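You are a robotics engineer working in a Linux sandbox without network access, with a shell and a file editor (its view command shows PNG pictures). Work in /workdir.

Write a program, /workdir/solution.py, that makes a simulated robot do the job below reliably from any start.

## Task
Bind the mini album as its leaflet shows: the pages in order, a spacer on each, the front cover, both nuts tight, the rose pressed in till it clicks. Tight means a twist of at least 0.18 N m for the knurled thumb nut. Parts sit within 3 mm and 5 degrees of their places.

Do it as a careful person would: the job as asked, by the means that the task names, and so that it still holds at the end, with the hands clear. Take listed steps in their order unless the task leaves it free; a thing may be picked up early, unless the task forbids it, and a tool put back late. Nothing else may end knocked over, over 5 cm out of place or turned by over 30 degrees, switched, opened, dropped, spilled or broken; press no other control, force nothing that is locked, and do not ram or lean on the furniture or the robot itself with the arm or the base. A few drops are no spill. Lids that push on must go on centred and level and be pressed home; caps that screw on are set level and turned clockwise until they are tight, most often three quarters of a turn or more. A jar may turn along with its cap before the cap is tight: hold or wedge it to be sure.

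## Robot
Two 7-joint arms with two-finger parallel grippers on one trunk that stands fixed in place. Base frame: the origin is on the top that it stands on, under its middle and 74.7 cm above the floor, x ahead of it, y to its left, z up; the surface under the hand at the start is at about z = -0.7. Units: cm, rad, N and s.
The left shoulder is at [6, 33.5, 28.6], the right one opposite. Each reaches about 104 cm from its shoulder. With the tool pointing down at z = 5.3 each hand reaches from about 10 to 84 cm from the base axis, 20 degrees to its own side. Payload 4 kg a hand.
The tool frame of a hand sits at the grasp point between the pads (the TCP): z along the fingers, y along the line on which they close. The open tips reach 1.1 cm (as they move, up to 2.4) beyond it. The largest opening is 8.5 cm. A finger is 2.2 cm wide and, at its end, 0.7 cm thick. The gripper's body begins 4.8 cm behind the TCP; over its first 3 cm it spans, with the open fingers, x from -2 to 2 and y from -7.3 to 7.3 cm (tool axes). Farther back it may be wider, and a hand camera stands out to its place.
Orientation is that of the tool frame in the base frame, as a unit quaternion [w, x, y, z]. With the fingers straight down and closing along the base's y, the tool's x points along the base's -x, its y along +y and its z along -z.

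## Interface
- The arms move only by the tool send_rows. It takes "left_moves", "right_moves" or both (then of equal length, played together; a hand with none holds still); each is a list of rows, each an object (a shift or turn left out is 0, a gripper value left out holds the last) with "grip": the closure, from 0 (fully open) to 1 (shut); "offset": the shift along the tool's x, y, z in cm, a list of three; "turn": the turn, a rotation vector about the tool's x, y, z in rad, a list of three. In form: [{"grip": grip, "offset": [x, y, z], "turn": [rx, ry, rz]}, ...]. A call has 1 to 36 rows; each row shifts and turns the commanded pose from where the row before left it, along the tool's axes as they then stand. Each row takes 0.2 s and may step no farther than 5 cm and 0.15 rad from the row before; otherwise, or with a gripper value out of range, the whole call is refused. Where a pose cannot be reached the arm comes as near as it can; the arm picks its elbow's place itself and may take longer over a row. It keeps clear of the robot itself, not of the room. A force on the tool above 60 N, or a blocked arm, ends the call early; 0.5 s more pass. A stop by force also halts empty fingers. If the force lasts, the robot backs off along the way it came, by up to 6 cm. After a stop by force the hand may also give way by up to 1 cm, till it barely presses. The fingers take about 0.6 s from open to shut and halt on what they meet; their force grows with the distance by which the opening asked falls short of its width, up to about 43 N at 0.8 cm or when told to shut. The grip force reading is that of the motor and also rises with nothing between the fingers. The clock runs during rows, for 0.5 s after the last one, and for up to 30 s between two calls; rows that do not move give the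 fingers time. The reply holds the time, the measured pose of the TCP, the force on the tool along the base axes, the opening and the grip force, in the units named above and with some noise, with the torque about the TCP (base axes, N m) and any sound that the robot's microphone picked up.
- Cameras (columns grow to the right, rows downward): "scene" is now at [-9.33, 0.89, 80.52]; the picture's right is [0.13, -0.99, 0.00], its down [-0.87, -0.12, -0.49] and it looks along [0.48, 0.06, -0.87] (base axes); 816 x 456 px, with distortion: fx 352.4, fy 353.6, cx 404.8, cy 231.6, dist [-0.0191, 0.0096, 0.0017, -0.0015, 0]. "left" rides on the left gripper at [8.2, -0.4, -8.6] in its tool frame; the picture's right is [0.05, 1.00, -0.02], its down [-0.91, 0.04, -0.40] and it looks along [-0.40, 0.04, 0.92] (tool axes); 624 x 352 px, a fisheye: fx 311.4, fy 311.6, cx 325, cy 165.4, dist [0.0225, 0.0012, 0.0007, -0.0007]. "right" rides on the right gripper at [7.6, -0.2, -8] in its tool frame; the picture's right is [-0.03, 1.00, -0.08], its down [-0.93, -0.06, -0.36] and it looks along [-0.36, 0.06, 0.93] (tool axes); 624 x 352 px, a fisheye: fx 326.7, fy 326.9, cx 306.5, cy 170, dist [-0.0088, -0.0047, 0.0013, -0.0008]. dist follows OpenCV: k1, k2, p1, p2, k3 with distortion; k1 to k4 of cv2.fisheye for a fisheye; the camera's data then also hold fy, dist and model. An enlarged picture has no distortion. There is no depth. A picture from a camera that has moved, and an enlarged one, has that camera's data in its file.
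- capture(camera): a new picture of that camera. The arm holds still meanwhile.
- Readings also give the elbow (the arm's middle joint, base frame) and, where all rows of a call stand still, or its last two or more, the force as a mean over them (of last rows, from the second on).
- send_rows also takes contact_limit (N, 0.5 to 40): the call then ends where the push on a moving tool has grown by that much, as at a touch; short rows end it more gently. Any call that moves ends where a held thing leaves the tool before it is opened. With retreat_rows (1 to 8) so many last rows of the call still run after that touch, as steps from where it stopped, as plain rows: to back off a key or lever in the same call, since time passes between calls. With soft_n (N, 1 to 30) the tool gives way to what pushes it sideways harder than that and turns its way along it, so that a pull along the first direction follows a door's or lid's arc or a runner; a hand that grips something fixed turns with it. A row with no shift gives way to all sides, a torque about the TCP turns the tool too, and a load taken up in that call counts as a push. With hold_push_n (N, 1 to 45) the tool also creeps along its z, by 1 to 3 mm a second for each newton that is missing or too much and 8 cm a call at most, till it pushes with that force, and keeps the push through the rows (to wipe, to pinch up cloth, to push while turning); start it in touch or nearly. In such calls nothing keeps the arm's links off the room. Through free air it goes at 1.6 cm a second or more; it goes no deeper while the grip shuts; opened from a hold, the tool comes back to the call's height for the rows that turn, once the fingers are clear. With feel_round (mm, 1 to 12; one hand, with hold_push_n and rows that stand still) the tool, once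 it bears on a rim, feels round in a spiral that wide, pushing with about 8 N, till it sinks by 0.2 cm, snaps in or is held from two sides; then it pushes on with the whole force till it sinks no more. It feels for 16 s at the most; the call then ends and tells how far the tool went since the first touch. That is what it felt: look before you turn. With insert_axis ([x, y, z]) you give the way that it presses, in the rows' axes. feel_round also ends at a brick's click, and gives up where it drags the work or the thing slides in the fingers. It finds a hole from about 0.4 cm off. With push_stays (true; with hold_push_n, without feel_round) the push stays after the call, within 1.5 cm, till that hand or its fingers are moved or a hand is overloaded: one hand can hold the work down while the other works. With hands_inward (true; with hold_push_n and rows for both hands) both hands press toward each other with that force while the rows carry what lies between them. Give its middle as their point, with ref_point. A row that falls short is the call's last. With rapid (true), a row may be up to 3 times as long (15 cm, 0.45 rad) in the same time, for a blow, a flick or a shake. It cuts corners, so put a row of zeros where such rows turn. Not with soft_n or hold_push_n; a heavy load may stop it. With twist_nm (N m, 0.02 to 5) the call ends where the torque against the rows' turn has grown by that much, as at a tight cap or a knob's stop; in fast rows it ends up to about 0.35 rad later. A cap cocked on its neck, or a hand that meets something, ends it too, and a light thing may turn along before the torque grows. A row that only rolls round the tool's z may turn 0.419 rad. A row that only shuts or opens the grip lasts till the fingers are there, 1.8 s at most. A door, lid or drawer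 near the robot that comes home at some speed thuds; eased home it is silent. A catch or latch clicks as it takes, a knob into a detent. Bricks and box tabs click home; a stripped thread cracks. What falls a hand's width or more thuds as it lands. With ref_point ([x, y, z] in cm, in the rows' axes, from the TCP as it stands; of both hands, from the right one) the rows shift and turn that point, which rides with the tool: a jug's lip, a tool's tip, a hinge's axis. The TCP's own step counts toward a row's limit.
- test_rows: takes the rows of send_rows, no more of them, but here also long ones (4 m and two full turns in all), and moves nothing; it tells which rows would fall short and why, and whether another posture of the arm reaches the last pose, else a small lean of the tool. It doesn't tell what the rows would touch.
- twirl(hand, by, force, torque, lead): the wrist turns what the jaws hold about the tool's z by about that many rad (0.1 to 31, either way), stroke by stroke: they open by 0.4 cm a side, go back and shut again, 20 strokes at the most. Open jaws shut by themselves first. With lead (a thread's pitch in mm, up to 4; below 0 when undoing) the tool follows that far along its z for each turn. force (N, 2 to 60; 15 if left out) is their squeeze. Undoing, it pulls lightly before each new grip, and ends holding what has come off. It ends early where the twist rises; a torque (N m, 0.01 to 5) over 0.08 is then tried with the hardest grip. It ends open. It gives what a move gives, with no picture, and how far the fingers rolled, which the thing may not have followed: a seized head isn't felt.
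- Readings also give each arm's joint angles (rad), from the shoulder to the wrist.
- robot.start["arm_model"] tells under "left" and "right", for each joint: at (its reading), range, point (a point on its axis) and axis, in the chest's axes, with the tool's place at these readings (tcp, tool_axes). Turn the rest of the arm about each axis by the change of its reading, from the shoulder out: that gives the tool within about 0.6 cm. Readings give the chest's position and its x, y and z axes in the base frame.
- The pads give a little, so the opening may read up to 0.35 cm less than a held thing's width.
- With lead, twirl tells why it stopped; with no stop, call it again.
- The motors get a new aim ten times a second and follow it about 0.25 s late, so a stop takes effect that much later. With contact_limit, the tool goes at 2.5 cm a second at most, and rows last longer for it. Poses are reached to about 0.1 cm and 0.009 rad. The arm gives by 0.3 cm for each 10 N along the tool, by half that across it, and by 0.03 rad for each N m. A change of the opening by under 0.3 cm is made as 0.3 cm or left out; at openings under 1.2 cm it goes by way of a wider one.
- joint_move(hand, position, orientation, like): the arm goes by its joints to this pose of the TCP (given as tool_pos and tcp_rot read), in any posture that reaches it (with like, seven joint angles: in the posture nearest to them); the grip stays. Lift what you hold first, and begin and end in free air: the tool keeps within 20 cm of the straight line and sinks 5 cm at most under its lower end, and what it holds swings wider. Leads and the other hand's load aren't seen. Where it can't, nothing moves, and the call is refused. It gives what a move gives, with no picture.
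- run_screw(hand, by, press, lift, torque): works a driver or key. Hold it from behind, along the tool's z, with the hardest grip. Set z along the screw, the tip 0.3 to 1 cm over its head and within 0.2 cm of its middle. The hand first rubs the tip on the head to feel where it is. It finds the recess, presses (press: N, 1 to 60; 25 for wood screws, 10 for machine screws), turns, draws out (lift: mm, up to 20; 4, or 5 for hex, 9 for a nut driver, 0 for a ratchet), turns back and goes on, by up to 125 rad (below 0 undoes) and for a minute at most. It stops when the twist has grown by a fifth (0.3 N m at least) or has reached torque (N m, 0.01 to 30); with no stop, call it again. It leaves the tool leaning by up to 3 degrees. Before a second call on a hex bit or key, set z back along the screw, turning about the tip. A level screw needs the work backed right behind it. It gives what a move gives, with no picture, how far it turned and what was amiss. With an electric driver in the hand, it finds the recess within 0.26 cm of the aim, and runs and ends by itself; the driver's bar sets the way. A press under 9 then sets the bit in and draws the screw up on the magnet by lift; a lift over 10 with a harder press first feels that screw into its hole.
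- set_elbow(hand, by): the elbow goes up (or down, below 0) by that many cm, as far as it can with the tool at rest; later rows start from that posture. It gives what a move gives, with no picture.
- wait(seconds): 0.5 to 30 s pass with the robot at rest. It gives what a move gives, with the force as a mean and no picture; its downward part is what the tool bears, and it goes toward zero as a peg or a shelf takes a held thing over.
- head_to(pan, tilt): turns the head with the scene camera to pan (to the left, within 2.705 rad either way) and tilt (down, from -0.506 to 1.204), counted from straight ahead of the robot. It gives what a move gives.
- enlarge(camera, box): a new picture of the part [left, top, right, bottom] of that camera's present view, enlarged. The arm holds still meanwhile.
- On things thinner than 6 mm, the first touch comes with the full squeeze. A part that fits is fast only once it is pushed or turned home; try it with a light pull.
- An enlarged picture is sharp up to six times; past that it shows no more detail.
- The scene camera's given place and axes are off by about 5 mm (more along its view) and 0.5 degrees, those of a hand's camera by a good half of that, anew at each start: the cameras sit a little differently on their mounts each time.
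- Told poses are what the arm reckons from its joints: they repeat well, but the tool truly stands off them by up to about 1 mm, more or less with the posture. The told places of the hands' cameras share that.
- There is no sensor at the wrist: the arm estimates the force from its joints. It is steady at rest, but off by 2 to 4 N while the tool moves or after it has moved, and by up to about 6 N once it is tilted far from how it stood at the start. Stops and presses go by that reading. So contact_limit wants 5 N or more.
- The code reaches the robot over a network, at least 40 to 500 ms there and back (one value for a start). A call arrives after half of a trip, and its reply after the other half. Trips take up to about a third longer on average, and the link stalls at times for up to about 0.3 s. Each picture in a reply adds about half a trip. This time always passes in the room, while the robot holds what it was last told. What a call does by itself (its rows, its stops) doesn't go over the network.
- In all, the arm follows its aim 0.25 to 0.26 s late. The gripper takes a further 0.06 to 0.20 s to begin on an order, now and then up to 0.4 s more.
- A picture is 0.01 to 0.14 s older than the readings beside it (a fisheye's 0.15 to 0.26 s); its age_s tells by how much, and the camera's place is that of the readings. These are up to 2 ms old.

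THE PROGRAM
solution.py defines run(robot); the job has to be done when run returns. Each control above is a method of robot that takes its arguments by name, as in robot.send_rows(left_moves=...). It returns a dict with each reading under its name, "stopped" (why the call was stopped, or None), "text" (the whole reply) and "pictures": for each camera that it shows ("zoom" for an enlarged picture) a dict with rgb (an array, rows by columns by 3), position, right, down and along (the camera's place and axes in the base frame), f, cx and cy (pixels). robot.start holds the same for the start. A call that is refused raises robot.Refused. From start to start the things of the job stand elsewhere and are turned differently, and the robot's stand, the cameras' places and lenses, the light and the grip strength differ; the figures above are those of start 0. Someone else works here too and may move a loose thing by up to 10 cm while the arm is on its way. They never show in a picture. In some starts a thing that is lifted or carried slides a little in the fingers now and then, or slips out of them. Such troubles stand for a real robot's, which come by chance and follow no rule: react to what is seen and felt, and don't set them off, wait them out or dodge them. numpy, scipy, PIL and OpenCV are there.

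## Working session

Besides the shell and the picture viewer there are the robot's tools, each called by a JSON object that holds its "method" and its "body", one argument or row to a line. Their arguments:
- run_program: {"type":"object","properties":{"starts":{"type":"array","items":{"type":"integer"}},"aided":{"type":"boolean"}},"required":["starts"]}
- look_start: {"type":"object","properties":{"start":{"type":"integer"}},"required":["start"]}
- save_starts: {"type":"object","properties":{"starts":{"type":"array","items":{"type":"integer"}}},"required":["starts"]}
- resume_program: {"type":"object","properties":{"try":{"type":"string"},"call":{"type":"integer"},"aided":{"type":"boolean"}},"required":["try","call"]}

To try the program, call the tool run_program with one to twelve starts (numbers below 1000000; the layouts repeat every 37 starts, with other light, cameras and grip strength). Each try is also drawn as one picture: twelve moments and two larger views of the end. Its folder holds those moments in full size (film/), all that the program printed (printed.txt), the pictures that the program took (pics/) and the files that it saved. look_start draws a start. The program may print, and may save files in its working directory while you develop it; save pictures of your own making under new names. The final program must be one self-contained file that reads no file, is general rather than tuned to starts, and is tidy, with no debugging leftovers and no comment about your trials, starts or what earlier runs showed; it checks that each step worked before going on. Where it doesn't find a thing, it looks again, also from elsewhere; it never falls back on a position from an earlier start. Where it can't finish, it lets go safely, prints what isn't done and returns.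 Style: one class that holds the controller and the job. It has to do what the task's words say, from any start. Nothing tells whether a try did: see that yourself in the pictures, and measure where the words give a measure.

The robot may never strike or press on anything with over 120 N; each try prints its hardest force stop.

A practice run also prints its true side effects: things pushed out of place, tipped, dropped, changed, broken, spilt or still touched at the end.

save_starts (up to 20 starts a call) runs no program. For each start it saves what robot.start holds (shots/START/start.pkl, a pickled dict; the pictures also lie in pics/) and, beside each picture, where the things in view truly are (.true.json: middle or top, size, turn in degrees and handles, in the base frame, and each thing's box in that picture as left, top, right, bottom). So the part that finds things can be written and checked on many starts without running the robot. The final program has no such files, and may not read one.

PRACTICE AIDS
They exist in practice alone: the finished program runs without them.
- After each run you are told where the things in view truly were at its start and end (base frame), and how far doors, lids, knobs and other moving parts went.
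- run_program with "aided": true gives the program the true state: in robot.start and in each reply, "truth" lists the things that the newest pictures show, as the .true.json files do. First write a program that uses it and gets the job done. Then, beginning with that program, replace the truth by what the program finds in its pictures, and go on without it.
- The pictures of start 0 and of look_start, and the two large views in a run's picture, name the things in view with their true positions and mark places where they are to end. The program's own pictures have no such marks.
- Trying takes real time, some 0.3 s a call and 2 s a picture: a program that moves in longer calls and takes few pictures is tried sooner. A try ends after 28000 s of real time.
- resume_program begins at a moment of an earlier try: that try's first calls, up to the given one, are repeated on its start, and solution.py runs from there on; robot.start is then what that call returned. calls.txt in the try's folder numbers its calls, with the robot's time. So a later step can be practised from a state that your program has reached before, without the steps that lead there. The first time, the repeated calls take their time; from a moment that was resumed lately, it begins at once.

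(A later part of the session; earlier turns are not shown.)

```bash
cd /workdir && cat src/a_geom.py src/b_arm.py src/c_see.py
```

```text
"""Binds the mini album: pages and spacers on the posts, front cover, two nuts, the rose.

Units are cm, rad, N and s. Poses are 4x4 matrices in the robot's base frame.
"""
import re
from collections import namedtuple
from itertools import combinations, islice, product
from types import SimpleNamespace

import cv2
import numpy as np
from scipy.optimize import least_squares
from scipy.spatial.distance import cdist
from scipy.spatial.transform import Rotation

HANDS = ("left", "right")


# ---------------------------------------------------------------- poses

def frame(position=(0, 0, 0), turn=(0, 0, 0)):
    """The pose with this position and this rotation vector."""
    pose = np.eye(4)
    pose[:3, :3] = cv2.Rodrigues(np.array(turn, float))[0]
    pose[:3, 3] = position
    return pose


def yawed(angle):
    return frame(turn=(0, 0, angle))


def raised(pose, height):
    return frame((0, 0, height)) @ pose


def inverse(pose):
    return np.linalg.inv(pose)


def apply(pose, points):
    return np.asarray(points, float) @ pose[:3, :3].T + pose[:3, 3]


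def turn_of(pose):
    return Rotation.from_matrix(pose[:3, :3]).as_rotvec()


def yaw_of(pose):
    return np.arctan2(pose[1, 0] - pose[0, 1], pose[0, 0] + pose[1, 1])


def tilt_of(pose):
    return np.arccos(np.clip(pose[2, 2], -1, 1))


def levelled(pose, point=(0, 0, 0)):
    """The pose with its tilt taken out, about a point of its own."""
    return frame(apply(pose, point), (0, 0, yaw_of(pose))) @ frame(-np.array(point))


def length(vectors):
    return np.linalg.norm(vectors, axis=-1)


def apart(a, b):
    return length(a[:3, 3] - b[:3, 3])


def over_any(pose, others):
    return any(length((pose - other)[:2, 3]) < 1.5 for other in others)


def wrapped(angle):
    return (angle + np.pi) % (2 * np.pi) - np.pi


def hand_pose(tips, side, lean=0.0):
    """The tool pointing down with its fingertips at a point, its camera towards the azimuth
    'side', and leaning away from that side about the line on which the fingers close."""
    return (frame(tips, (0, 0, side)) @ frame(turn=(0, -lean, 0)) @ frame(turn=(np.pi, 0, 0))
            @ frame((0, 0, -FINGERTIP)))


def rows_of(shifts, turns):
    """Rows in the controller's own steps, rounded so that no error adds up."""
    shifts, turns = (np.diff(np.cumsum(steps, 0).round(digits), axis=0, prepend=0).round(digits).tolist()
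                     for steps, digits in ((shifts, 2), (turns, 3)))
    return [{"offset": shift, "turn": turn} for shift, turn in zip(shifts, turns)]


def grip_row(opening):
    return {"grip": float(np.clip(1 - opening / FULL_OPENING, 0, 1))}


# ---------------------------------------------------------------- the arms

FINGERTIP = 2.38        # how far the nearly shut fingertips reach beyond the TCP
FINGER_HALF_WIDTH = 1.1
FULL_OPENING = 8.5
WRIST = 30.95           # from the wrist joint to the TCP
HAND_BALLS = np.array([[0, 0, -23, 4.8], [0, 0, -15, 5.0], [5, 0, -16, 4.5], [0, 0, -9, 4.3],
                       [8, 0, -9, 3.3], [0, 0, -5.5, 2.3], [0, 3.5, -4.5, 2.8], [0, -3.5, -4.5, 2.8]])
BALL_RADII = np.concatenate([[6.0, 6.0, 6.5, 5.5, 5.0, 5.5], HAND_BALLS[:, 3]])
LEAST_GAPS = np.array([1.5] * 6 + [0.5] * len(HAND_BALLS))
FINGER_BALLS = np.array([[0, 2.2, 1.4, 1.3], [0, -2.2, 1.4, 1.3], [0, 2.6, -1, 1.8], [0, -2.6, -1, 1.8], [4, 0, -3, 1]])
TRUNK_BALLS = np.array([[-2, 0, z, 7.0] for z in range(5, 90, 10)])


def other_hand(hand):
    return HANDS[hand == "left"]


def arm_chain(model, chest):
    """The arm's joints as screws in the base frame."""
    axes = np.array(model["axis"]) @ chest[:3, :3].T
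    axes /= length(axes)[:, None]
    cross = np.array([np.cross(np.eye(3), axis) for axis in axes])
    tool = frame(model["tcp"])
    tool[:3, :3] = np.array(model["tool_axes"]).T
    return SimpleNamespace(at=np.array(model["at"]), range=np.array(model["range"]), cross=cross,
                           points=apply(chest, model["point"]), tool=chest @ tool,
                           sense=np.sign(axes[0, 2]))


def forward(chain, joints):
    """For rows of joint angles: the tool's poses and the middles of the balls that cover the arm."""
    angles = np.atleast_2d(joints) - chain.at
    moved = np.tile(np.eye(4), (len(angles), 1, 1))
    points = []
    for point, cross, angle in zip(chain.points, chain.cross, angles.T[:, :, None, None]):
        points.append(moved[:, :3, :3] @ point + moved[:, :3, 3])
        step = np.tile(np.eye(4), (len(angles), 1, 1))
        step[:, :3, :3] += np.sin(angle) * cross + (1 - np.cos(angle)) * (cross @ cross)
        step[:, :3, 3] = point - step[:, :3, :3] @ point
        moved = moved @ step
    tools = moved @ chain.tool
    shoulder, elbow, wrist = points[1], points[3], points[5]
    links = ([shoulder + share * (elbow - shoulder) for share in (0.5, 0.75, 1)]
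             + [elbow + share * (wrist - elbow) for share in (0.35, 0.7, 1)])
    hand = HAND_BALLS[:, :3] @ tools[:, :3, :3].transpose(0, 2, 1) + tools[:, None, :3, 3]
    return tools, np.concatenate([np.stack(links, 1), hand], 1)


def joint_room(chain, joints):
    return np.minimum(joints - chain.range[:, 0], chain.range[:, 1] - joints)


def first_guesses(chain, pose):
    """Two rough elbow-up postures for a pose, with the last joint wound either way."""
    shoulder, elbow, wrist = chain.points[[1, 3, 5]]
    upper, fore = length(elbow - shoulder), length(wrist - elbow)
    reach = pose[:3, 3] - WRIST * pose[:3, 2] - shoulder
    span = np.clip(length(reach), 25, upper + fore - 1)
    azimuth = np.arctan2(reach[1], reach[0])
    bend = np.arccos((span ** 2 - upper ** 2 - fore ** 2) / (2 * upper * fore))
    stoop = (np.arctan2(length(reach[:2]), reach[2])
             - np.arctan2(fore * np.sin(bend), upper + fore * np.cos(bend)))
    pitch = np.arctan2(pose[:2, 2] @ [np.cos(azimuth), np.sin(azimuth)], pose[2, 2]) % (2 * np.pi)
    roll = chain.sense * wrapped(np.arctan2(pose[1, 0], pose[0, 0]) - azimuth)
    guesses = []
    for wound in (roll, roll - np.copysign(2 * np.pi, roll)):
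        last = np.clip(wound, -2.7, 2.7)
        spill = np.clip(wound - last, -0.8, 0.8)
        guesses.append([chain.sense * azimuth - spill, stoop, -spill, bend, spill / 2,
                        pitch - stoop - bend, last])
    return guesses


def solve_postures(chain, poses, seeds, clearance, rounds=30, steered=True):
    """Joint angles for each pose that keep off the joints' ends and the surroundings or, if not
    'steered', that the arm comes to by the least motion, as it does when it follows rows.

    Gives the angles and how strained each posture is: infinite where it can't be taken."""
    poses, seeds = np.array(poses), np.array(seeds, float)
    wanted_room = np.array([0.4, 0.3, 0.4, 0.05, 0.4, 0.15, 0.4])
    nudges = np.vstack([np.zeros(7), 1e-4 * np.eye(7)])

    def misfit(joints, targets):
        tools, balls = forward(chain, joints)
        turn = 0.5 * np.cross(tools[:, :3, :3], targets[:, :3, :3], axis=1).sum(2)
        gaps = clearance(balls)
        return np.hstack([10 * (tools[:, :3, 3] - targets[:, :3, 3]), 300 * turn,
                          8 * np.maximum(0, wanted_room - joint_room(chain, joints)),
                          0.6 * np.maximum(0, 4 - gaps) + 2 * np.maximum(0, LEAST_GAPS + 1 - gaps),
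                          0.5 * joints[:, [2, 4]]]), tools, gaps

    joints = seeds.copy()
    for _ in range(rounds):
        errors = misfit((joints[:, None] + nudges).reshape(-1, 7), np.repeat(poses, 8, 0))[0]
        errors = errors.reshape(len(joints), 8, -1)[..., :None if steered else 6]
        slopes = (errors[:, 1:] - errors[:, :1]) / 1e-4
        step = np.linalg.solve(slopes @ slopes.transpose(0, 2, 1) + 4 * np.eye(7),
                               slopes @ errors[:, 0, :, None])[..., 0]
        joints -= step / np.maximum(1, np.abs(step).max(1, keepdims=True) / (0.3 if steered else 0.1))
    errors, tools, gaps = misfit(joints, poses)
    sound = ((np.abs(tools - poses)[:, :3, 3].max(1) < 0.15)
             & (np.abs(tools - poses)[:, :3, :3].max((1, 2)) < 0.02)
             & (joint_room(chain, joints).min(1) > 0.03) & (gaps > LEAST_GAPS).all(1))
    return joints, np.where(sound, (errors[:, 6:] ** 2).sum(1), np.inf)


# ---------------------------------------------------------------- pictures

def view_of(picture, correction=np.eye(4), white=np.full(3, 255.0)):
    """A picture with its camera's pose; 'correction' is the camera's true seat in its told one,
    'white' the colour in which it shows white paper."""
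    pose = frame(picture["position"])
    pose[:3, :3] = np.array([picture["right"], picture["down"], picture["along"]]).T
    return SimpleNamespace(rgb=picture["rgb"].astype(np.float32), told=pose, pose=pose @ correction,
                           focal=np.array([picture["f"], picture.get("fy", picture["f"])]),
                           centre=np.array([picture["cx"], picture["cy"]]),
                           model=picture.get("model"), dist=picture.get("dist"), white=white, hidden=None)


def project(view, points):
    x, y, z = np.moveaxis(apply(inverse(view.pose), points), -1, 0)
    if view.model == "fisheye":
        radius = np.hypot(x, y) + 1e-9
        angle = np.arctan2(radius, z)
        gain = angle * np.polyval([*view.dist[::-1], 1], angle ** 2) / radius
        u, v = x * gain, y * gain
    else:
        u, v = x / np.maximum(z, 0.1), y / np.maximum(z, 0.1)
    if view.model == "radial":
        k1, k2, p1, p2, k3 = view.dist
        r2 = np.minimum(u * u + v * v, 4)
        gain = np.polyval([k3, k2, k1, 1], r2)
        u, v = (u * gain + 2 * p1 * u * v + p2 * (r2 + 2 * u * u),
                v * gain + 2 * p2 * u * v + p1 * (r2 + 2 * v * v))
    return np.stack([u, v], -1) * view.focal + view.centre


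def in_picture(view, pixels):
    return ((pixels > 2) & (pixels < np.array(view.rgb.shape[1::-1]) - 3)).all(-1)


def sample(image, pixels):
    """The colours at a two-dimensional array of pixel places."""
    pixels = np.clip(pixels, -1e4, 1e4).astype(np.float32)
    return cv2.remap(image, pixels, None, cv2.INTER_LINEAR, borderMode=cv2.BORDER_REPLICATE)


def flattened(view, plane, half, cell):
    """The xy plane of a pose as seen square on; rows run along its x, columns along its y."""
    counts = np.ceil(np.broadcast_to(half, 2) / cell).astype(int)
    grid = np.mgrid[-counts[0]:counts[0] + 1, -counts[1]:counts[1] + 1, :1][..., 0] * cell
    pixels_a_cell = cell * view.focal[0] / apart(view.pose, plane)
    smooth = cv2.GaussianBlur(view.rgb, (0, 0), max(0.5, 0.4 * pixels_a_cell))
    return sample(smooth, project(view, apply(plane, np.moveaxis(grid, 0, -1))))


def find_edges(view, pose, edges, span):
    """Looks across each drawn edge, 'span' cm either way, for the picture's own edge.

    Gives its pixel, the direction across it, and its strength (0 where there is none)."""
    points = apply(pose, edges[:, :3])
    pixels = project(view, points)
    along = project(view, apply(pose, edges[:, :3] + 0.01 * edges[:, 3:6])) - pixels
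    across = along[:, ::-1] * [1, -1] / (length(along)[:, None] + 1e-12)
    reach = max(2.5, span * view.focal[0] / np.median(length(points - view.pose[:3, 3])))
    offsets = np.arange(-np.ceil(reach) - 1.5, np.ceil(reach) + 1.6, 0.5)
    profiles = sample(cv2.GaussianBlur(view.rgb, (0, 0), 0.8),
                      pixels[:, None] + offsets[:, None] * across[:, None])
    slopes = (profiles[:, 2:] - profiles[:, :-2]) / (profiles.mean((1, 2), keepdims=True) + 30)
    offsets = offsets[1:-1]
    strength = length(slopes) * (slopes.sum(2) * edges[:, 6:] >= 0)
    before, here, after = strength[:, :-2], strength[:, 1:-1], strength[:, 2:]
    peaks = (here >= before) & (here > after) & (here > 0.025)
    best = np.argmax(peaks * np.sqrt(here) * np.exp(-(offsets[1:-1] / reach) ** 2), 1)
    before, here, after, peak = (a[np.arange(len(best)), best] for a in (before, here, after, peaks))
    offset = offsets[best + 1] + peak * 0.25 * (after - before) / (np.abs(2 * here - before - after) + 1e-9)
    return pixels + offset[:, None] * across, across, here * peak * in_picture(view, pixels)
```

```bash
cd /workdir && cat src/d_draw.py src/e_find.py
```

```text
# ---------------------------------------------------------------- drawings of the parts
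# An edge point is a row of: its place, the edge's direction, and on which side the surface is
# brighter when seen from above (1: to the left, -1: to the right, 0: either).

def line(start, end, bright=0, step=0.3):
    start, end = np.array(start, float), np.array(end, float)
    count = max(2, int(length(end - start) / step + 0.43))
    points = start + (np.arange(count)[:, None] + 0.5) / count * (end - start)
    return np.hstack([points, np.tile([*(end - start) / length(end - start), bright], (count, 1))])


def ring(middle, radius, count, bright=0):
    angles = np.linspace(0, 2 * np.pi, count, endpoint=False)
    outward = np.stack([np.cos(angles), np.sin(angles), 0 * angles], 1)
    return np.hstack([middle + radius * outward, np.cross([0, 0, 1], outward), np.full((count, 1), bright)])


def oblong(x0, x1, y0, y1, z, bright=0, corner=0.1):
    return np.vstack([line((x0 + corner, y0, z), (x1 - corner, y0, z), bright),
                      line((x1, y0 + corner, z), (x1, y1 - corner, z), bright),
                      line((x1 - corner, y1, z), (x0 + corner, y1, z), bright),
                      line((x0, y1 - corner, z), (x0, y0 + corner, z), bright)])


def facing(edges, eye):
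    """Which points of an outline lie on a wall that is turned towards the eye."""
    return (np.cross(edges[:, 3:6], [0, 0, 1]) * (eye - edges[:, :3])).sum(1) > 0


def flanks(middle, radius, z0, z1, eye, step):
    """The two upright outlines of a standing cylinder."""
    towards = eye[:2] - middle[:2]
    half = np.arccos(radius / max(length(towards), radius))
    angles = np.arctan2(towards[1], towards[0]) + np.array([half, -half])
    feet = middle[:2] + radius * np.stack([np.cos(angles), np.sin(angles)], 1)
    return np.vstack([line((*foot, z0), (*foot, z1), step=step) for foot in feet])


def not_behind(edges, middle, radius, top, eye):
    """The edge points that a standing cylinder doesn't hide."""
    rays = eye - edges[:, :3]
    shares = np.clip((top - edges[:, 2]) / rays[:, 2], 0, 1)
    nearest = ((middle[:2] - edges[:, :2]) * rays[:, :2]).sum(1) / (length(rays[:, :2]) ** 2 + 1e-9)
    passing = edges[:, :2] + np.clip(nearest, 0, shares)[:, None] * rays[:, :2]
    return edges[length(passing - middle[:2]) > radius]


# The drawings have their origin on the part's top face, midway between the holes; x runs along
# the spine and y from the fore edge to the spine. One measured scale applies to all of them.
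HOLES = np.array([[-3.234, 0, 0], [3.234, 0, 0]])
POST_HEIGHT = 6.32
PITCH = 0.08
NUT_RISE = 0.55         # how far above its seat a nut meets the thread
ORNAMENT = np.array([-0.28, -5.55, 0])
BEZEL = np.array([-0.74, -6.48, 0])
BEZEL_HEIGHT = 0.82


def draw_card(half_spine, fore_edge, back_edge, eye):
    outline = oblong(-half_spine, half_spine, fore_edge, back_edge, 0)
    holes = np.vstack([ring(hole, 0.345, 16) for hole in HOLES])
    return np.vstack([outline[~facing(outline, eye)], holes[facing(holes, eye)]])


def draw_page(eye):
    printed = [oblong(2.636, 4.176, -10.779, -2.218, 0, 1, 0.35), oblong(-4.009, 2.161, -10.777, -6.479, 0, 1),
               *(ring((-3.424, -2.651 - 0.832 * i, 0), 0.235, 8, 1) for i in range(4))]
    return not_behind(np.vstack([draw_card(4.885, -11.456, 1.101, eye), *printed]), ORNAMENT, 1.8, 0.8, eye)


def draw_cover(eye):
    border = [oblong(-4.46, 4.445, -10.955, -2.035, 0, 1, 0.4), oblong(-4.38, 4.365, -10.875, -2.115, 0, -1, 0.4)]
    rims = [ring(BEZEL + (0, 0, BEZEL_HEIGHT), radius, 30) for radius in (1.523, 1.847)]
    return np.vstack([draw_card(5.162, -11.715, 1.369, eye), *border, *rims])


def draw_spacer(eye):
    return np.vstack([oblong(-4.887, 4.887, -1.011, 1.011, 0), *(ring(hole, 0.347, 16, -1) for hole in HOLES)])


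def draw_nut(eye):
    from_below, edge_on = eye[2] < -0.4, abs(eye[2]) < 0.3 * length(eye)
    face, far, mouth, bright = (-0.8, 0, -1.11, 1) if from_below else (0, -0.8, 0, -1)
    rims = np.vstack([ring((0, 0, far), 1.24, 32), ring((0, 0, -1.11), 0.68, 20 * from_below)])
    rest = flanks(np.zeros(2), 1.24, -0.8, 0, eye, 0.07) if edge_on else ring((0, 0, mouth), 0.308, 24, bright)
    return np.vstack([ring((0, 0, face), 1.2, 48), rims[facing(rims, eye)], rest])


def draw_rose(eye):
    from_below, edge_on = eye[2] < -0.7, abs(eye[2]) < 0.5 * length(eye)
    foot, petals = ring((0, 0, -1.38), 1.48, 60), ring((0, 0, 0), 1.43, 20 if edge_on else 60)
    return np.vstack([foot[facing(foot, eye) != from_below], petals[facing(petals, eye) == from_below],
                      flanks(np.zeros(2), 1.48, -1.38, -0.15, eye, 0.15)])


def draw_posts(eye):
    return np.vstack([edges for hole in HOLES
                      for edges in (ring(hole + (0, 0, POST_HEIGHT), 0.185, 16, 1),
                                    flanks(hole, 0.275, POST_HEIGHT - 1.1, POST_HEIGHT - 0.25, eye, 0.1))])


def draw_back(eye):
    dots = [ring((-3.164 + 1.251 * row, -10.453 + 1.251 * (column + row % 2 / 2), 0), 0.302, 8, -1)
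            for row in range(6) for column in range(8 - row % 2)]
    paper = np.vstack([oblong(-4.64, 4.64, -11.214, -1.198, 0, 1), *dots])
    for hole in HOLES:
        paper = not_behind(paper, hole, 0.4, POST_HEIGHT, eye)
    return np.vstack([paper, draw_posts(eye), oblong(-5.162, 5.162, -11.715, 1.369, 0)])


def part_kind(draw, middle, half, thickness=0.0, grip=(0, 0, 0), width=0.0, symmetry=1, swatches=(), stance=np.eye(4)):
    """'half' spans its top face about 'middle'; the fingertips go to 'grip', where it is 'width'
    wide; 'symmetry' is how many turns look alike (0: all); its colour shows at 'swatches'."""
    return SimpleNamespace(draw=draw, middle=np.array(middle, float), half=np.array(half), thickness=thickness,
                           grip=np.array(grip, float), width=width, symmetry=symmetry, holes=HOLES * bool(symmetry),
                           swatches=np.array([(*swatch, 0)[:3] for swatch in swatches]), stance=stance,
                           tipped=bool(tilt_of(stance) > 1), card=min(half) > 4, round=max(half) < 2)


def tipped_kinds(kind, wall, crown):
    """The kinds of a round part that lies upside down and on its side. Its wall is 'wall' high,
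    and 'crown' stands out above its top face."""
    def lying(stance, grip_x, symmetry, swatches):
        def draw(eye):
            edges = kind.draw(apply(inverse(stance), eye))
            bright = edges[:, 6:] * round(abs(stance[2, 2]))
            return np.hstack([apply(stance, edges[:, :3]), edges[:, 3:6] @ stance[:3, :3].T, bright])

        return part_kind(draw, (0, 0, 0), kind.half, kind.thickness, (grip_x, 0, 0.12 - kind.thickness), kind.width,
                         symmetry, apply(stance, swatches[:, :3]), stance)

    radius = kind.width / 2
    girth, core = ring((0, 0, -wall / 2), radius, 30), ring((0, 0, -wall / 2), 0.65 * radius, 7)
    return (lying(frame((0, 0, crown - kind.thickness), (0, np.pi, 0)), 0, 0, ring((0, 0, -wall), 0.9, 10)),
            lying(frame((-wall / 2, 0, radius - kind.thickness), (0, -np.pi / 2, 0)), -0.45, 1,
                  np.vstack([girth[girth[:, 0] > 0.75 * radius], core])))


SPINE_STRIP = [(x, y) for x in np.linspace(-2.2, 2.2, 5) for y in (0.3, -0.5, -1.3)]
PAGE = part_kind(draw_page, (0, -5.18, 0), (4.89, 6.28), 0.2, ORNAMENT + (0, 0, 0.13), 3.1, 1, SPINE_STRIP)
COVER = part_kind(draw_cover, (0, -5.18, 0), (5.16, 6.54), 0.32, BEZEL + (0, 0, 0.13), 3.7, 1, SPINE_STRIP)
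SPACER = part_kind(draw_spacer, (0, 0, 0), (4.89, 1.01), 0.8, (0, 0, -0.64), 2.02, 2,
                   [(x, y) for x in (-4.2, -2.2, -1.6, 1.6, 2.2, 4.2) for y in (-0.4, 0.4)])
NUT = part_kind(draw_nut, (0, 0, 0), (1.24, 1.24), 1.11, (0, 0, -0.8), 2.4, 0, ring((0, 0, 0), 0.75, 10))
ROSE = part_kind(draw_rose, (0, 0, 0), (1.48, 1.48), 1.38, (0, 0, -0.55), 2.96, 0, ring((0, 0, 0), 0.9, 10))
BACK = part_kind(draw_back, (0, -5.18, 0), (5.16, 6.54), 0.3, swatches=SPINE_STRIP[::3] + SPINE_STRIP[1::3])
POSTS = part_kind(draw_posts, (0, 0, POST_HEIGHT), (3.6, 0.4))

# Each thing's kind and its tint in white light.
GREY, WOOD = (1, 1, 1), (1, 0.82, 0.62)
THINGS = {"red page": (PAGE, (1, 0.28, 0.34)), "orange page": (PAGE, (1, 0.56, 0.3)),
          "green page": (PAGE, (0.62, 1, 0.48)), "blue page": (PAGE, (0.32, 0.58, 1)),
          "purple page": (PAGE, (0.72, 0.46, 1)), "front cover": (COVER, (0.42, 0.95, 0.97)),
          "back cover": (BACK, (0.42, 0.95, 0.97)), "spacer": (SPACER, WOOD),
          "nut": (NUT, (1, 0.74, 0.3)), "rose": (ROSE, (1, 0.55, 0.74))}
PAGES = [name for name, (kind, _) in THINGS.items() if kind is PAGE]
FACES = [("nut", "upturned nut", "nut on its side"), ("rose", "upturned rose", "rose on its side")]
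THINGS.update({name: (kind, THINGS[names[0]][1])
               for names, kinds in zip(FACES, (tipped_kinds(NUT, 0.8, 0), tipped_kinds(ROSE, 1.38, 0.4)))
               for name, kind in zip(names[1:], kinds)})


def grasps(kind, scale):
    """Ways to hold a part, the best first: a measure of its drawbacks, the tool's pose on the part and, unless
    the part can go to its seat so, the tool's pose on a free place where it lets go. Between the two, the part
    makes a quarter turn or is only moved to where it is easier to take. On its side, its top faces along -x."""
    def pose(side, lean, shift=0):
        corner = (shift + np.clip(1.6 * lean, -0.7, 0.7), 0, FINGER_HALF_WIDTH * abs(np.sin(lean)))
        return hand_pose(scale * kind.grip + apply(yawed(side), corner), side, lean)

    all_round = np.arange(8) * np.pi / 4
    if kind.tipped and kind.symmetry:
        choices = [(drawback, pose(np.pi * (lean < 0), lean), pose(0, 1.0 if lean < 0 else -0.57))
                   for lean, drawback in ((1.0, 0), (-0.57, 0), (0.75, 4), (-0.3, 4))]
        choices += [(80, *[pose(side, lean)] * 2) for side, lean in product((0, np.pi), (0, 0.3, -0.3, 0.6))]
    elif kind.tipped:
        choices = [(drawback, pose(side, lean), pose(np.pi * (lean < 0), 0.43 - lean))
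                   for side, (lean, drawback) in product(all_round, ((1.0, 0), (-0.57, 25)))]
        choices += [(80, *[pose(side, 0)] * 2) for side in all_round]
    else:
        sides = {1: [(np.pi / 2, 0), (0, 8), (np.pi, 8)], 2: [(0, 0), (np.pi, 0)],
                 0: [(side, 0) for side in all_round]}[kind.symmetry]
        shifts, ends = ((0, 2.2, -2.2), (4.7, -4.7)) if kind is SPACER else ((0,), ())
        choices = [(drawback + 4 * abs(shift) + 60 * abs(lean), pose(side, lean, shift), None)
                   for (side, drawback), shift, lean in product(sides, shifts, np.arange(-4, 5) * 0.15)]
        choices += [(20 + 60 * abs(lean), *[pose(side, lean, scale * end)] * 2)
                    for (side, _), end, lean in product(sides, ends, (0, 0.2, -0.2))]
    return sorted(choices, key=lambda choice: choice[0])


# ---------------------------------------------------------------- finding parts

SURE = 0.74             # the share of a drawing that has to show in a picture
LIKELY = 0.55           # the share that is enough where the part is known to be
PLAIN = 0.96            # the share from which on no better fit is sought
SPANS = (0.3, 0.2, 0.1, 0.05)
WIDE_SPANS = (0.8, 0.6, 0.4, *SPANS)

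Sighting = namedtuple("Sighting", "pose share name", defaults=[None])


def drawn_edges(view, kind, pose, scale):
    edges = kind.draw(apply(inverse(pose), view.pose[:3, 3]) / scale)
    edges[:, :3] *= scale
    return edges


def tinted_like(name, colours, off_wood=False):
    """Which colours are near that thing's tint: nearer than to grey, to others of its kind or, if asked, to wood."""
    kind, tint = THINGS[name]
    rivals = [other for other_kind, other in THINGS.values() if other_kind is kind] + [GREY] + [WOOD] * off_wood
    tints = colours / (colours.max(-1, keepdims=True) + 1e-6)
    return length(tints - tint) <= np.minimum(0.35, length(tints[..., None, :] - rivals).min(-1))


def has_colour(view, name, pose, scale, off_wood=False):
    """Whether the thing's colour shows at that pose. Brass may glare or, mirroring the mat, look like dim wood."""
    kind = THINGS[name][0]
    pixels = project(view, apply(pose, scale * kind.swatches))
    colours = sample(view.rgb, pixels[None])[0] / view.white
    glaring = (colours > np.minimum(225 / view.white, 0.85))[:, :2].all(1) & ("nut" in name or name == "spacer")
    dim = (colours < 0.45).all(1) & tinted_like(name, colours) & ("nut" in name)
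    return np.mean((tinted_like(name, colours, off_wood) | glaring | dim) & in_picture(view, pixels)) > 0.45


def match(view, kind, guess, scale, reach, swing):
    """Poses in the guess's plane, within 'reach' and 'swing' of it, at which the drawing lies
    on edges of the picture; the likeliest first."""
    cell = 0.08 if kind.round else 0.14
    plane = guess @ frame(scale * kind.middle)
    margin = scale * length(kind.half) + 1
    flat = np.log(flattened(view, plane, np.add(reach, margin), cell) + 30)
    slopes = cv2.Sobel(flat, -1, 0, 1, scale=1 / 8) + 1j * cv2.Sobel(flat, -1, 1, 0, scale=1 / 8)
    field = (slopes ** 2).sum(2) / ((np.abs(slopes) ** 2).sum(2) + 0.08 ** 2)
    field = cv2.GaussianBlur(np.dstack([field.real, field.imag]), (0, 0), 1.0)
    size = int(margin / cell)
    step = 0.3 / length(kind.half)
    swing = min(swing, np.pi / kind.symmetry) if kind.symmetry else 0
    eye = apply(inverse(plane), view.pose[:3, 3])
    best = best_yaw = -1
    for yaw in step * np.arange(-round(swing / step), round(swing / step) + 1):
        local = yawed(yaw) @ frame(-scale * kind.middle)
        edges = drawn_edges(view, kind, plane @ local, scale)
        ends = apply(local, np.stack([edges[:, :3], edges[:, :3] + 0.01 * edges[:, 3:6]]))
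        ends = eye[:2] + (ends[..., :2] - eye[:2]) * eye[2] / (eye[2] - ends[..., 2:])
        double = 2 * np.arctan2(*(ends[1] - ends[0]).T[::-1])
        cells = np.clip(np.round(ends[0] / cell).astype(int), -size, size) + size
        stencil = np.zeros((2 * size + 1, 2 * size + 1, 2), np.float32)
        np.add.at(stencil, tuple(cells.T), -np.stack([np.cos(double), np.sin(double)], 1) / len(edges))
        score = cv2.matchTemplate(field, stencil, cv2.TM_CCORR)
        best_yaw = np.where(score > best, yaw, best_yaw)
        best = np.maximum(score, best)
    peaks = np.argwhere((best == cv2.dilate(best, np.ones((11, 11)))) & (best > 0.15))
    for peak in sorted(peaks, key=lambda place: -best[tuple(place)]):
        shift = (peak - (np.array(best.shape) - 1) / 2) * cell
        yield plane @ frame((*shift, 0), (0, 0, best_yaw[tuple(peak)])) @ frame(-scale * kind.middle)


def fit(view, kind, pose, scale, play, spans=SPANS):
    """Moves the drawing onto the picture's edges. 'play' is how far it may be off: sideways, in
    height, in tilt and in yaw. A drawing that looks alike at every turn keeps its yaw."""
    weights = 1 / np.array(play)[[0, 0, 1, 2, 2, 3]] + (0, 0, 0, 0, 0, 0 if kind.symmetry else 1e3)
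    middle = scale * kind.middle

    def moved(change):
        return pose @ frame(middle + change[:3], change[3:]) @ frame(-middle)

    def misses(change):
        return ((project(view, apply(moved(change), edges[:, :3])) - pixels) * across).sum(1)

    def cost(change):
        ratio = misses(change) * (strength > 0) / slack
        return np.concatenate([np.sign(ratio) * np.sqrt(np.log1p(ratio ** 2)), weights * change])

    change = np.zeros(6)
    for span in spans:
        edges = drawn_edges(view, kind, moved(change), scale)
        if view.hidden:
            edges = edges[~view.hidden(apply(moved(change), edges[:, :3]))]
        if len(edges) < 12:
            return Sighting(pose, 0.0)
        pixels, across, strength = find_edges(view, moved(change), edges, span)
        slack = max(0.6, 0.3 * span * view.focal[0] / apart(view.pose, pose @ frame(middle)))
        change = least_squares(cost, change, method="lm", max_nfev=150).x
    return Sighting(moved(change), np.mean((strength > 0) & (np.abs(misses(change)) < 1.5 * slack)))


def distinct(sightings):
    """The first one of the sightings at each place."""
    kept = []
    for seen in sightings:
        if all(apart(seen.pose, other.pose) > 1.8 for other in kept):
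            kept.append(seen)
    return kept


def find(view, name, guess, scale, reach, swing, play, most=1, needed=SURE):
    """The things of that name that the picture shows near the guess; the surest first. A close guess has a say."""
    kind, close = THINGS[name][0], np.max(reach) <= 1
    likely = (pose for pose in match(view, kind, guess, scale, reach, swing)
              if has_colour(view, name, pose, scale, kind.tipped and not close))
    fits = [fit(view, kind, pose, scale, play) for pose in islice(likely, 2 * most + 1)]
    if all(seen.share < 0.85 for seen in fits):
        fits += [fit(view, kind, seen.pose, scale, play, WIDE_SPANS) for seen in fits if kind.card]
        if close and has_colour(view, name, guess, scale):
            fits.append(fit(view, kind, guess, scale, np.minimum(play, (1, 0.05, 0.01, 1)), SPANS[2:]))
    fits.sort(key=lambda seen: 0.15 * close * apart(seen.pose, guess) - seen.share)
    return distinct(seen._replace(name=name) for seen in fits if seen.share >= needed)[:most]


def shows_right_end(view, rose, scale):
    """Whether the end of a sighted rose that is turned to the camera is plain just if it is its foot."""
    pose = rose.pose @ THINGS[rose.name][0].stance
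    eye = apply(inverse(pose), view.pose[:3, 3])
    foot = eye[2] < 0
    brightness = flattened(view, pose @ frame((0, 0, -scale * ROSE.thickness * foot)), 0.7, 0.15).sum(2)
    return abs(eye[2]) < 0.4 * length(eye) or foot == (brightness.std() < 0.06 * brightness.mean())


def find_on_any_face(view, name, guess, scale, reach, most, needed):
    """Finds round parts, also those that lie on another face than the name says. Only from nearby
    does their size tell how high they lie."""
    names = next(names for names in FACES if name in names)
    play = (1, 1 if apart(view.pose, guess) < 50 else 0.05, 0.01, 0.1)
    found = [seen for other in names[:2] for seen in find(view, other, guess, scale, reach, 0, play, most, needed)]
    for yaw in np.arange(4) * np.pi / 2:
        found += find(view, names[2], guess @ yawed(yaw), scale, reach, np.pi / 4, play, most, needed + 0.05)
    return [seen for seen in found if "rose" not in name or shows_right_end(view, seen, scale)]


def outlined_poses(view, name, scale):
    """The poses in which that card would fill one of the two largest patches of its colour."""
    kind = THINGS[name][0]
    corners = scale * (kind.middle + [(*(kind.half * signs), 0) for signs in ((1, 1), (1, -1), (-1, -1), (-1, 1))])
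    coloured = tinted_like(name, cv2.GaussianBlur(view.rgb, (0, 0), 1) / view.white, True).astype(np.uint8)
    patches = cv2.findContours(cv2.medianBlur(coloured, 5), cv2.RETR_EXTERNAL, cv2.CHAIN_APPROX_SIMPLE)[0]
    for hull in sorted(map(cv2.convexHull, patches), key=cv2.contourArea)[-2:]:
        points = cv2.approxPolyDP(hull, 2, True)[:, 0]
        if len(points) >= 4:
            rays = (max(map(np.array, combinations(points, 4)), key=cv2.contourArea) - view.centre) / view.focal
            for shift in range(4):
                _, turns, places, _ = cv2.solvePnPGeneric(corners, np.roll(rays, shift, 0), np.eye(3), None,
                                                          flags=cv2.SOLVEPNP_IPPE)
                yield from (view.pose @ frame(place.ravel(), turn.ravel()) for turn, place in zip(turns, places))


def tilted_poses(view, kind, pose, scale):
    """The likeliest poses in planes that are tilted, or lie nearer or farther, against that of a pose."""
    sight = view.pose[:3, 3] - pose[:3, 3]
    for rise, roll, pitch in product((-1.2, 0, 1.2), (-0.4, 0, 0.4), (-0.3, 0, 0.3)):
        plane = frame(rise * sight / sight[2]) @ levelled(pose) @ frame(turn=(roll, pitch, 0))
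        yield from islice(match(view, kind, plane, scale, 1.5, 0.3), 1)


def find_askew(view, name, guess, scale, reach, most):
    """Finds cards and spacers, also those that lie tilted or raised on other things."""
    kind = THINGS[name][0]
    level = find(view, name, guess, scale, reach, np.pi, (1, 1, 0.05, 0.1), most, 0.3)
    starts = [seen.pose for seen in level if seen.share < PLAIN or tilt_of(seen.pose) > 0.06]
    if kind.card and len(starts) == len(level):
        starts += outlined_poses(view, name, scale)
    elif starts and len(starts) == len(level):
        starts += tilted_poses(view, kind, starts[0], scale)

    def credible(pose):
        return (tilt_of(pose) < (1.25 if kind.card else 0.7) and -4 < (pose - guess)[2, 3] < 11
                and has_colour(view, name, pose, scale))

    askew = [fit(view, kind, pose, scale, (4, 4, 0.5, 0.3), WIDE_SPANS[1:]) for pose in starts if credible(pose)]
    return ([seen._replace(name=name) for seen in askew if seen.share >= SURE + 0.05 and credible(seen.pose)]
            + [seen for seen in level if seen.share >= SURE])


def find_anyhow(view, name, guess, scale, reach, most, expected=False):
    """The things of that name within reach of the guess, however they lie; the surest first."""
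    if THINGS[name][0].round:
        found = find_on_any_face(view, name, guess, scale, reach, most, LIKELY + 0.05 if expected else SURE)
    else:
        found = find_askew(view, name, guess, scale, reach, most)
    return distinct(sorted(found, key=lambda seen: 0.04 * (seen.name != name) - seen.share))


def behind_fingers(view, tool, opening):
    """A test of which points the gripper hides from its own camera."""
    eye = apply(inverse(tool), view.pose[:3, 3])

    def hidden(points):
        points = apply(inverse(tool), points)
        covered = np.zeros(len(points), bool)
        for x in (-1.25, 0, 1.25):
            share = (eye[0] - x) / np.maximum(eye[0] - points[:, 0], 1e-3)
            _, y, z = (eye + share[:, None] * (points - eye)).T
            up, out = FINGERTIP - z, np.abs(y) - opening / 2
            covered |= (share < 1.02) & (up > -0.1) & (out > -0.1) & (out < 1.1 + 0.2 * up ** 2)
        return covered | ~in_picture(view, project(view, apply(tool, points)))

    return hidden


def paper_white(view, album, scale):
    paper = flattened(view, album @ frame((0, -6.2 * scale, 0)), 3.5, 0.1)
    return np.percentile(paper.reshape(-1, 3), 70, axis=0)


def calibration(sightings, scale):
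    """From each hand's views of the back cover and its pose in each: how the hand's camera truly
    sits, where the album is for that hand, and the album's scale."""
    marks = np.array([(x, y, 0) for x in (-4.6, 4.6) for y in (-11.2, -6, -1.2)] + [(0, 0, POST_HEIGHT)])
    seen = [[project(view, apply(pose, scale * marks)) for view, pose in sightings[hand]] for hand in HANDS]

    def unpacked(values):
        rows = dict(zip(HANDS, values[1:].reshape(2, 4, 3)))
        return ({hand: frame(*rows[hand][:2]) for hand in HANDS},
                {hand: sightings[hand][0][1] @ frame(*rows[hand][2:]) for hand in HANDS}, scale + values[0])

    def misses(values):
        corrections, albums, new_scale = unpacked(values)
        errors = [0.02 * values[1:].reshape(2, 4, 3)[:, 0].ravel()]
        for hand, pixels in zip(HANDS, seen):
            for (view, _), wanted in zip(sightings[hand], pixels):
                pose = view.pose @ inverse(view.told @ corrections[hand]) @ albums[hand]
                errors.append((project(view, apply(pose, new_scale * marks)) - wanted).ravel() * 20 / view.focal[0])
        return np.concatenate(errors)

    return unpacked(least_squares(misses, np.zeros(25), loss="soft_l1", f_scale=0.05).x)


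def page_order(view, sheet):
    """The pages in the order in which a leaflet in that plane adds them; None if it shows no such steps.

    The leaflet draws each page in full colour in the step that adds it, and pale from then on."""
    cell = 0.15
    flat = flattened(view, sheet, (12, 28), cell)
    colours = (flat + 1) / (cv2.blur(cv2.dilate(flat, np.ones((31, 31))), (31, 31)) + 1)
    tints = colours / colours.max(-1, keepdims=True)
    places = {}
    for name in PAGES:
        likeness = (1 - tints.min(-1)) ** 2 * np.exp(-(length(tints - THINGS[name][1]) / 0.3) ** 2)
        likeness = cv2.GaussianBlur(likeness * tinted_like(name, colours), (0, 0), 1.2 / cell)
        if likeness.max() < 0.02:
            return None
        places[name] = cell * np.array(np.unravel_index(likeness.argmax(), likeness.shape))
    if min(length(a - b) for a, b in combinations(places.values(), 2)) < 5:
        return None
    top = max(up for up, _ in places.values())
    return sorted(PAGES, key=lambda name: (round((top - places[name][0]) / 8.5), -places[name][1]))
```

```bash
cd /workdir && python3 - <<'E'
import glob
src=''.join(open(f).read() for f in sorted(glob.glob('/workdir/src/[a-z]_*.py')))
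sol=open('solution.py').read()
rest=sol[len(src):]
hook,tail=rest.split('STATE = None\n')
print(hook==open('dev/hook.py').read())
open('dev/drop2.py','w').write(tail)
if hook!=open('dev/hook.py').read(): open('dev/hook_new.py','w').write(hook)
E
cp src/*.py dev/src_bak9/; cat src/[a-z]_*.py > dev/solution_v3_clean.py; cat dev/hook.py; cat dev/show.py dev/lib.py dev/ed.py; df -h /workdir; ls runs | head -5; du -sh runs/0[0-3]0_* | head -40
```

```text
True


# ================= development hooks
import pickle, time, base64, functools
np.set_printoptions(precision=3, suppress=True, linewidth=200)
_LOG = open('log.txt', 'w'); _S = SimpleNamespace(calls=0, pics=0, depth=0, b=None, store=[])
def log(*a): print('%4d %6.1f' % (_S.calls, _S.b.now['time_s']), ' ' * _S.depth, *a, file=_LOG, flush=True)
def P(p, ref=None):
    if p is None: return 'None'
    if ref is not None: p = inverse(ref) @ p
    return '%s %s' % (np.round(p[:3, 3], 2), np.round(turn_of(p), 3))
def wrap(name, after=None, before=None):
    if not hasattr(AlbumBinder, name): return
    f = getattr(AlbumBinder, name)
    def g(self, *a, **k):
        if before: before(self, *a, **k)
        try: r = f(self, *a, **k)
        except Trouble as t:
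            if not getattr(t, 'seen', 0): t.seen = 1; log('TROUBLE in', name, t)
            raise
        if after: after(self, r, *a, **k)
        return r
    setattr(AlbumBinder, name, g)
def _call(self, r, control, **k):
    _S.calls += 1
    ex = [l for l in r['text'].split('\n') if not l.startswith(('left_', 'right_', 'chest', 'head', 'time_s', 'hardest')) and 'joints allow' not in l]
    if ex and control not in ('enlarge', 'capture', 'head_to'): log(control, [e[:230] for e in ex], self.hand and self.now[self.hand + '_ft_force'])
    if self.hand and self.albums and control in ('send_rows', 'joint_move'):
        B = apply(inverse(self.bench), forward(self.chains[self.hand], self.joints())[1][0]); x, y, z = B.T
        g = np.minimum(SIDE_WALLS - np.abs(y), np.maximum((LEAFLET_FOOT - x) * np.cos(LEAFLET_LEAN) + z * np.sin(LEAFLET_LEAN), z - LEAFLET_TOP)) - BALL_RADII
        if g.min() < 0.5: log('FORCED ROOM %.1f ball %d' % (g.min(), g.argmin()))
def _look(self, v, camera, *a, **k):
    v.id = _S.pics; _S.pics += 1
    pic = dict(self.now['pictures']['zoom']); cv2.imwrite('v%03d.png' % v.id, pic.pop('rgb')[:, :, ::-1])
    _S.store.append(dict(pic=pic, camera=camera, corr=self.corrections[camera], white=self.whites[camera], scale=self.scale, call=_S.calls,
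                         tool=self.hand and self.tool(), opening=self.hand and self.opening(), fits=[], truth=self.now.get('truth'), albums=dict(self.albums)))
_fit = fit
_KN = {id(v): k for k, v in list(globals().items()) if isinstance(v, SimpleNamespace) and hasattr(v, 'draw')}
_KN.update({id(THINGS[n][0]): n for f in FACES for n in f[1:]})
def fit(view, kind, pose, *a, **k):
    r = _fit(view, kind, pose, *a, **k)
    _S.store[view.id]['fits'].append((_KN[id(kind)], r[0], float(r[1]), pose))
    if _KN[id(kind)] in ('POSTS',) and (len(_S.store[view.id]['fits'])<2 or r[1]>0.55): log('fit v%d' % view.id, _KN[id(kind)], '%.2f' % r[1], P(r[0], pose))
    return r
def shares(): return sorted([round(f[2], 2) for f in _S.store[-1]['fits']])[::-1][:3]
wrap('call', _call); wrap('look', _look)
wrap('look_at', lambda s, r, name, guess, *a, **k: log('look_at v%d' % (_S.pics - 1), name, shares(), P(r and r.pose, guess), '| album:', P(r and r.pose, s.albums[s.hand])))
wrap('look_around', lambda s, r, name, guess: log('look_at v%d' % (_S.pics - 1), r.name if r else name, shares(), P(r and r.pose, guess), '| album:', P(r and r.pose, s.albums[s.hand]), 'MOVED face' if r and r.name != name else ''))
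wrap('plan_grasp', lambda s, r, poses, *a, **k: log('plan NONE', [(p.name, P(p.pose)) for p in poses]) if r is None else log('plan', len(poses), 'FORCED turn of ' + r.name if THINGS[r.name][0].tipped else '', r.hand, 'cost %.1f side %.2f lean %.2f shift %.1f turn %.2f' % (r.cost, np.arctan2(r.grasp[1,0],r.grasp[0,0]), np.arcsin(r.grasp[2,0]), r.grasp[0,3]-s.scale*THINGS[r.name][0].grip[0], r.turn), P(r.pose, s.albums[r.hand])))
wrap('lower', lambda s, r, d, *a, **k: log('lower %.2f short %.2f' % (d, r), s.now[s.hand + '_ft_force'], 'err', (s.tool() - s.aim)[:3, 3]))
wrap('open_to', lambda s, r, o: o == 0 and log('shut', s.opening(), s.now[s.hand + '_grip_force'], s.now[s.hand + '_ft_force']))
wrap('swing', lambda s, r, q, *a: np.abs(s.joints() - q).max() > 0.25 and log('swing off', s.joints() - q))
wrap('read_leaflet', lambda s, r: log(r))
wrap('find_album', lambda s, r: log('album', P(s.bench), s.scale))
wrap('calibrate', lambda s, r: [log('cal', h, P(s.corrections[h]), P(s.albums[h]), '%.4f' % s.scale, s.whites[h]) for h in HANDS])
def checkpoint(b, tag):
    log('==== checkpoint', tag, 'cpu %.0f' % time.process_time())
    d = {k: v for k, v in b.__dict__.items() if k not in ('robot', 'view', 'now', 'lenses')}
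    if b.load: d['load'] = SimpleNamespace(**{**b.load.__dict__, 'kind': None})
    d['now'] = {k: v for k, v in b.now.items() if k not in ('pictures', 'truth')}
    d['lenses'] = {c: SimpleNamespace(**{**l.__dict__, 'rgb': l.rgb[:, :, :0], 'hidden': None}) for c, l in b.lenses.items()}
    pickle.dump(d, open('state_%d.pkl' % _S.calls, 'wb'))
def binder(robot, state=None):
    if state is None: b = AlbumBinder(robot)
    else:
        b = AlbumBinder.__new__(AlbumBinder); b.__dict__.update(pickle.loads(base64.b64decode(state[1]))); b.robot = robot
        b.now.update(robot.start); _S.calls = state[0]
        if b.load: b.load.kind = THINGS[b.load.name][0]
    _S.b = b
    return b
def run(robot):
    try: experiment(binder(robot, STATE))
    finally: pickle.dump(_S.store, open('store.pkl', 'wb'))
def truths(b, *names):
    for t in b.now.get('truth', []):
        if t['name'].startswith(names): log('   truth', {k: v for k, v in t.items() if k not in ('box', 'size')})

wrap('pick_up'); wrap('fetch'); wrap('lay_in'); wrap('tighten'); wrap('press_rose')
def _ws(b,r,name,out):
    if b.last_seen is not None:
        key={'nut':'knurl','rose':'resin','spacer':'spine','front cover':'album front'}.get(name,name.split()[0])
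        log('FORCED search v%d'%(_S.pics-1),[(s.name,'%.2f'%s.share) for s in r],[(apply(inverse(b.bench),t['centre']).round(1).tolist(),t['tilt']) for t in b.now.get('truth',[]) if t['name'].startswith(key) and (t['tilt']>2 or length((t['centre']-b.last_seen)[:2])<6)])
wrap('whereabouts',_ws)
exec(open('/workdir/dev/lib.py').read())
def load_view(run,i,st=None):
    st=st or pickle.load(open(run+'/store.pkl','rb')); e=st[i]
    v=view_of({**e['pic'],'rgb':cv2.imread(run+'/v%03d.png'%i)[:,:,::-1]},e['corr'],e['white'])
    if e['camera']!='scene': v.hidden=behind_fingers(v,e['tool'],e['opening'])
    return v,e
if __name__=='__main__' and len(sys.argv)>3:
    run=glob.glob('/workdir/runs/'+sys.argv[1])[-1]; size=int(sys.argv[2]); st=pickle.load(open(run+'/store.pkl','rb')); ims=[]
    for a in sys.argv[3:]:
        v,e=load_view(run,int(a)%len(st),st); F=sorted(e['fits'],key=lambda f:-f[2])[:1]
        im=overlay(v,[((THINGS[f[0]][0] if f[0] in THINGS else globals()[f[0]]),f[1],e['scale']) for f in F]); k=size/im.shape[1]
        im=cv2.resize(im,None,fx=k,fy=k,interpolation=cv2.INTER_AREA); cv2.putText(im,a+' '+' '.join('%.2f'%f[2] for f in F),(3,16),0,.55,(255,255,0),2); ims.append(im)
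    tile(ims,min(len(ims),1600//size))
import sys,time,glob; sys.path.insert(0,'/workdir/dev')
from cam import truth,start,pickle,matframe
exec(''.join(open(f).read() for f in sorted(glob.glob('/workdir/src/[a-z]_*.py'))))
np.set_printoptions(precision=3,suppress=True,linewidth=170)
def true_album(s):
    c,R,sc=matframe(s%37); M=frame(c); M[:3,:3]=R; return M@frame((-1.85*sc,0,0.3)),sc
def tile(ims,cols):
    H=max(i.shape[0] for i in ims);W=max(i.shape[1] for i in ims); M=np.zeros((-(-len(ims)//cols)*H,cols*W,3),np.uint8)
    for k,i in enumerate(ims): M[k//cols*H:k//cols*H+i.shape[0],k%cols*W:k%cols*W+i.shape[1]]=np.clip(i,0,255)
    cv2.imwrite('/workdir/dev/a.png',M[:,:,::-1])
NAMES={'red page':'red album','orange page':'orange album','green page':'green album','blue page':'blue album','purple page':'purple album','front cover':'album front','spacer':'spine spacer','nut':'knurled','rose':'resin'}
def true_poses(s,name,T=None):
    kind=THINGS[name][0]; sc=matframe(s%37)[2]; out=[]
    for t in (T or truth(s%37)):
        if t['name'].startswith(NAMES[name]):
            c=np.array(t['centre'],float); c[2]=t['foot_top_z'][0]+kind.thickness*sc
            out.append(frame(c,(0,0,np.radians(t['yaw']+90)))@frame(-sc*kind.middle))
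    return out
def overlay(view,items,k=1):
    im=cv2.resize(np.clip(view.rgb,0,255).astype(np.uint8),None,fx=k,fy=k)
    for kind,pose,sc in items:
        e=drawn_edges(view,kind,pose,sc)
        for p in project(view,apply(pose,e[:,:3])):
            if np.abs(p).max()<5000: cv2.circle(im,tuple(np.round(((p+.5)*k-.5)*16).astype(int).tolist()),16,(255,0,255),-1,cv2.LINE_AA,4)
    return im
import glob
def sub(a,b,count=1):
    fs=[f for f in glob.glob('/workdir/src/*.py') if a in open(f).read()]
    assert len(fs)==1,(fs,a)
    s=open(fs[0]).read(); assert count is None or s.count(a)==count,(s.count(a),a); open(fs[0],'w').write(s.replace(a,b))
def redef(head,new):
    "replaces the function or method that starts with head"
    fs=[f for f in glob.glob('/workdir/src/*.py') if head in open(f).read()]
    assert len(fs)==1,(fs,head)
    L=open(fs[0]).read().split('\n'); I=[i for i,l in enumerate(L) if head in l]; assert len(I)==1,head; i=I[0]
    ind=len(L[i])-len(L[i].lstrip()); j=i+1
    while j<len(L) and (not L[j].strip() or len(L[j])-len(L[j].lstrip())>ind): j+=1
    if new.strip():
        while not L[j-1].strip(): j-=1
        L[i:j]=new.strip('\n').split('\n')
    else: del L[i:j]
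    open(fs[0],'w').write('\n'.join(L))
Filesystem      Size  Used Avail Use% Mounted on
/dev/vda        252G  9.1G   73G  12% /
003_start0
005_start0
006_start0
007_start0
008_start0
23M	runs/010_start0
70M	runs/020_start102
80M	runs/020_start105
52M	runs/020_start50
69M	runs/020_start56
110M	runs/020_start75
67M	runs/020_start79
69M	runs/020_start83
81M	runs/020_start95
168M	runs/030_start145
101M	runs/030_start148
205M	runs/030_start150
164M	runs/030_start152
188M	runs/030_start153
120M	runs/030_start154
248M	runs/030_start156
131M	runs/030_start161
107M	runs/030_start167
114M	runs/030_start169
```

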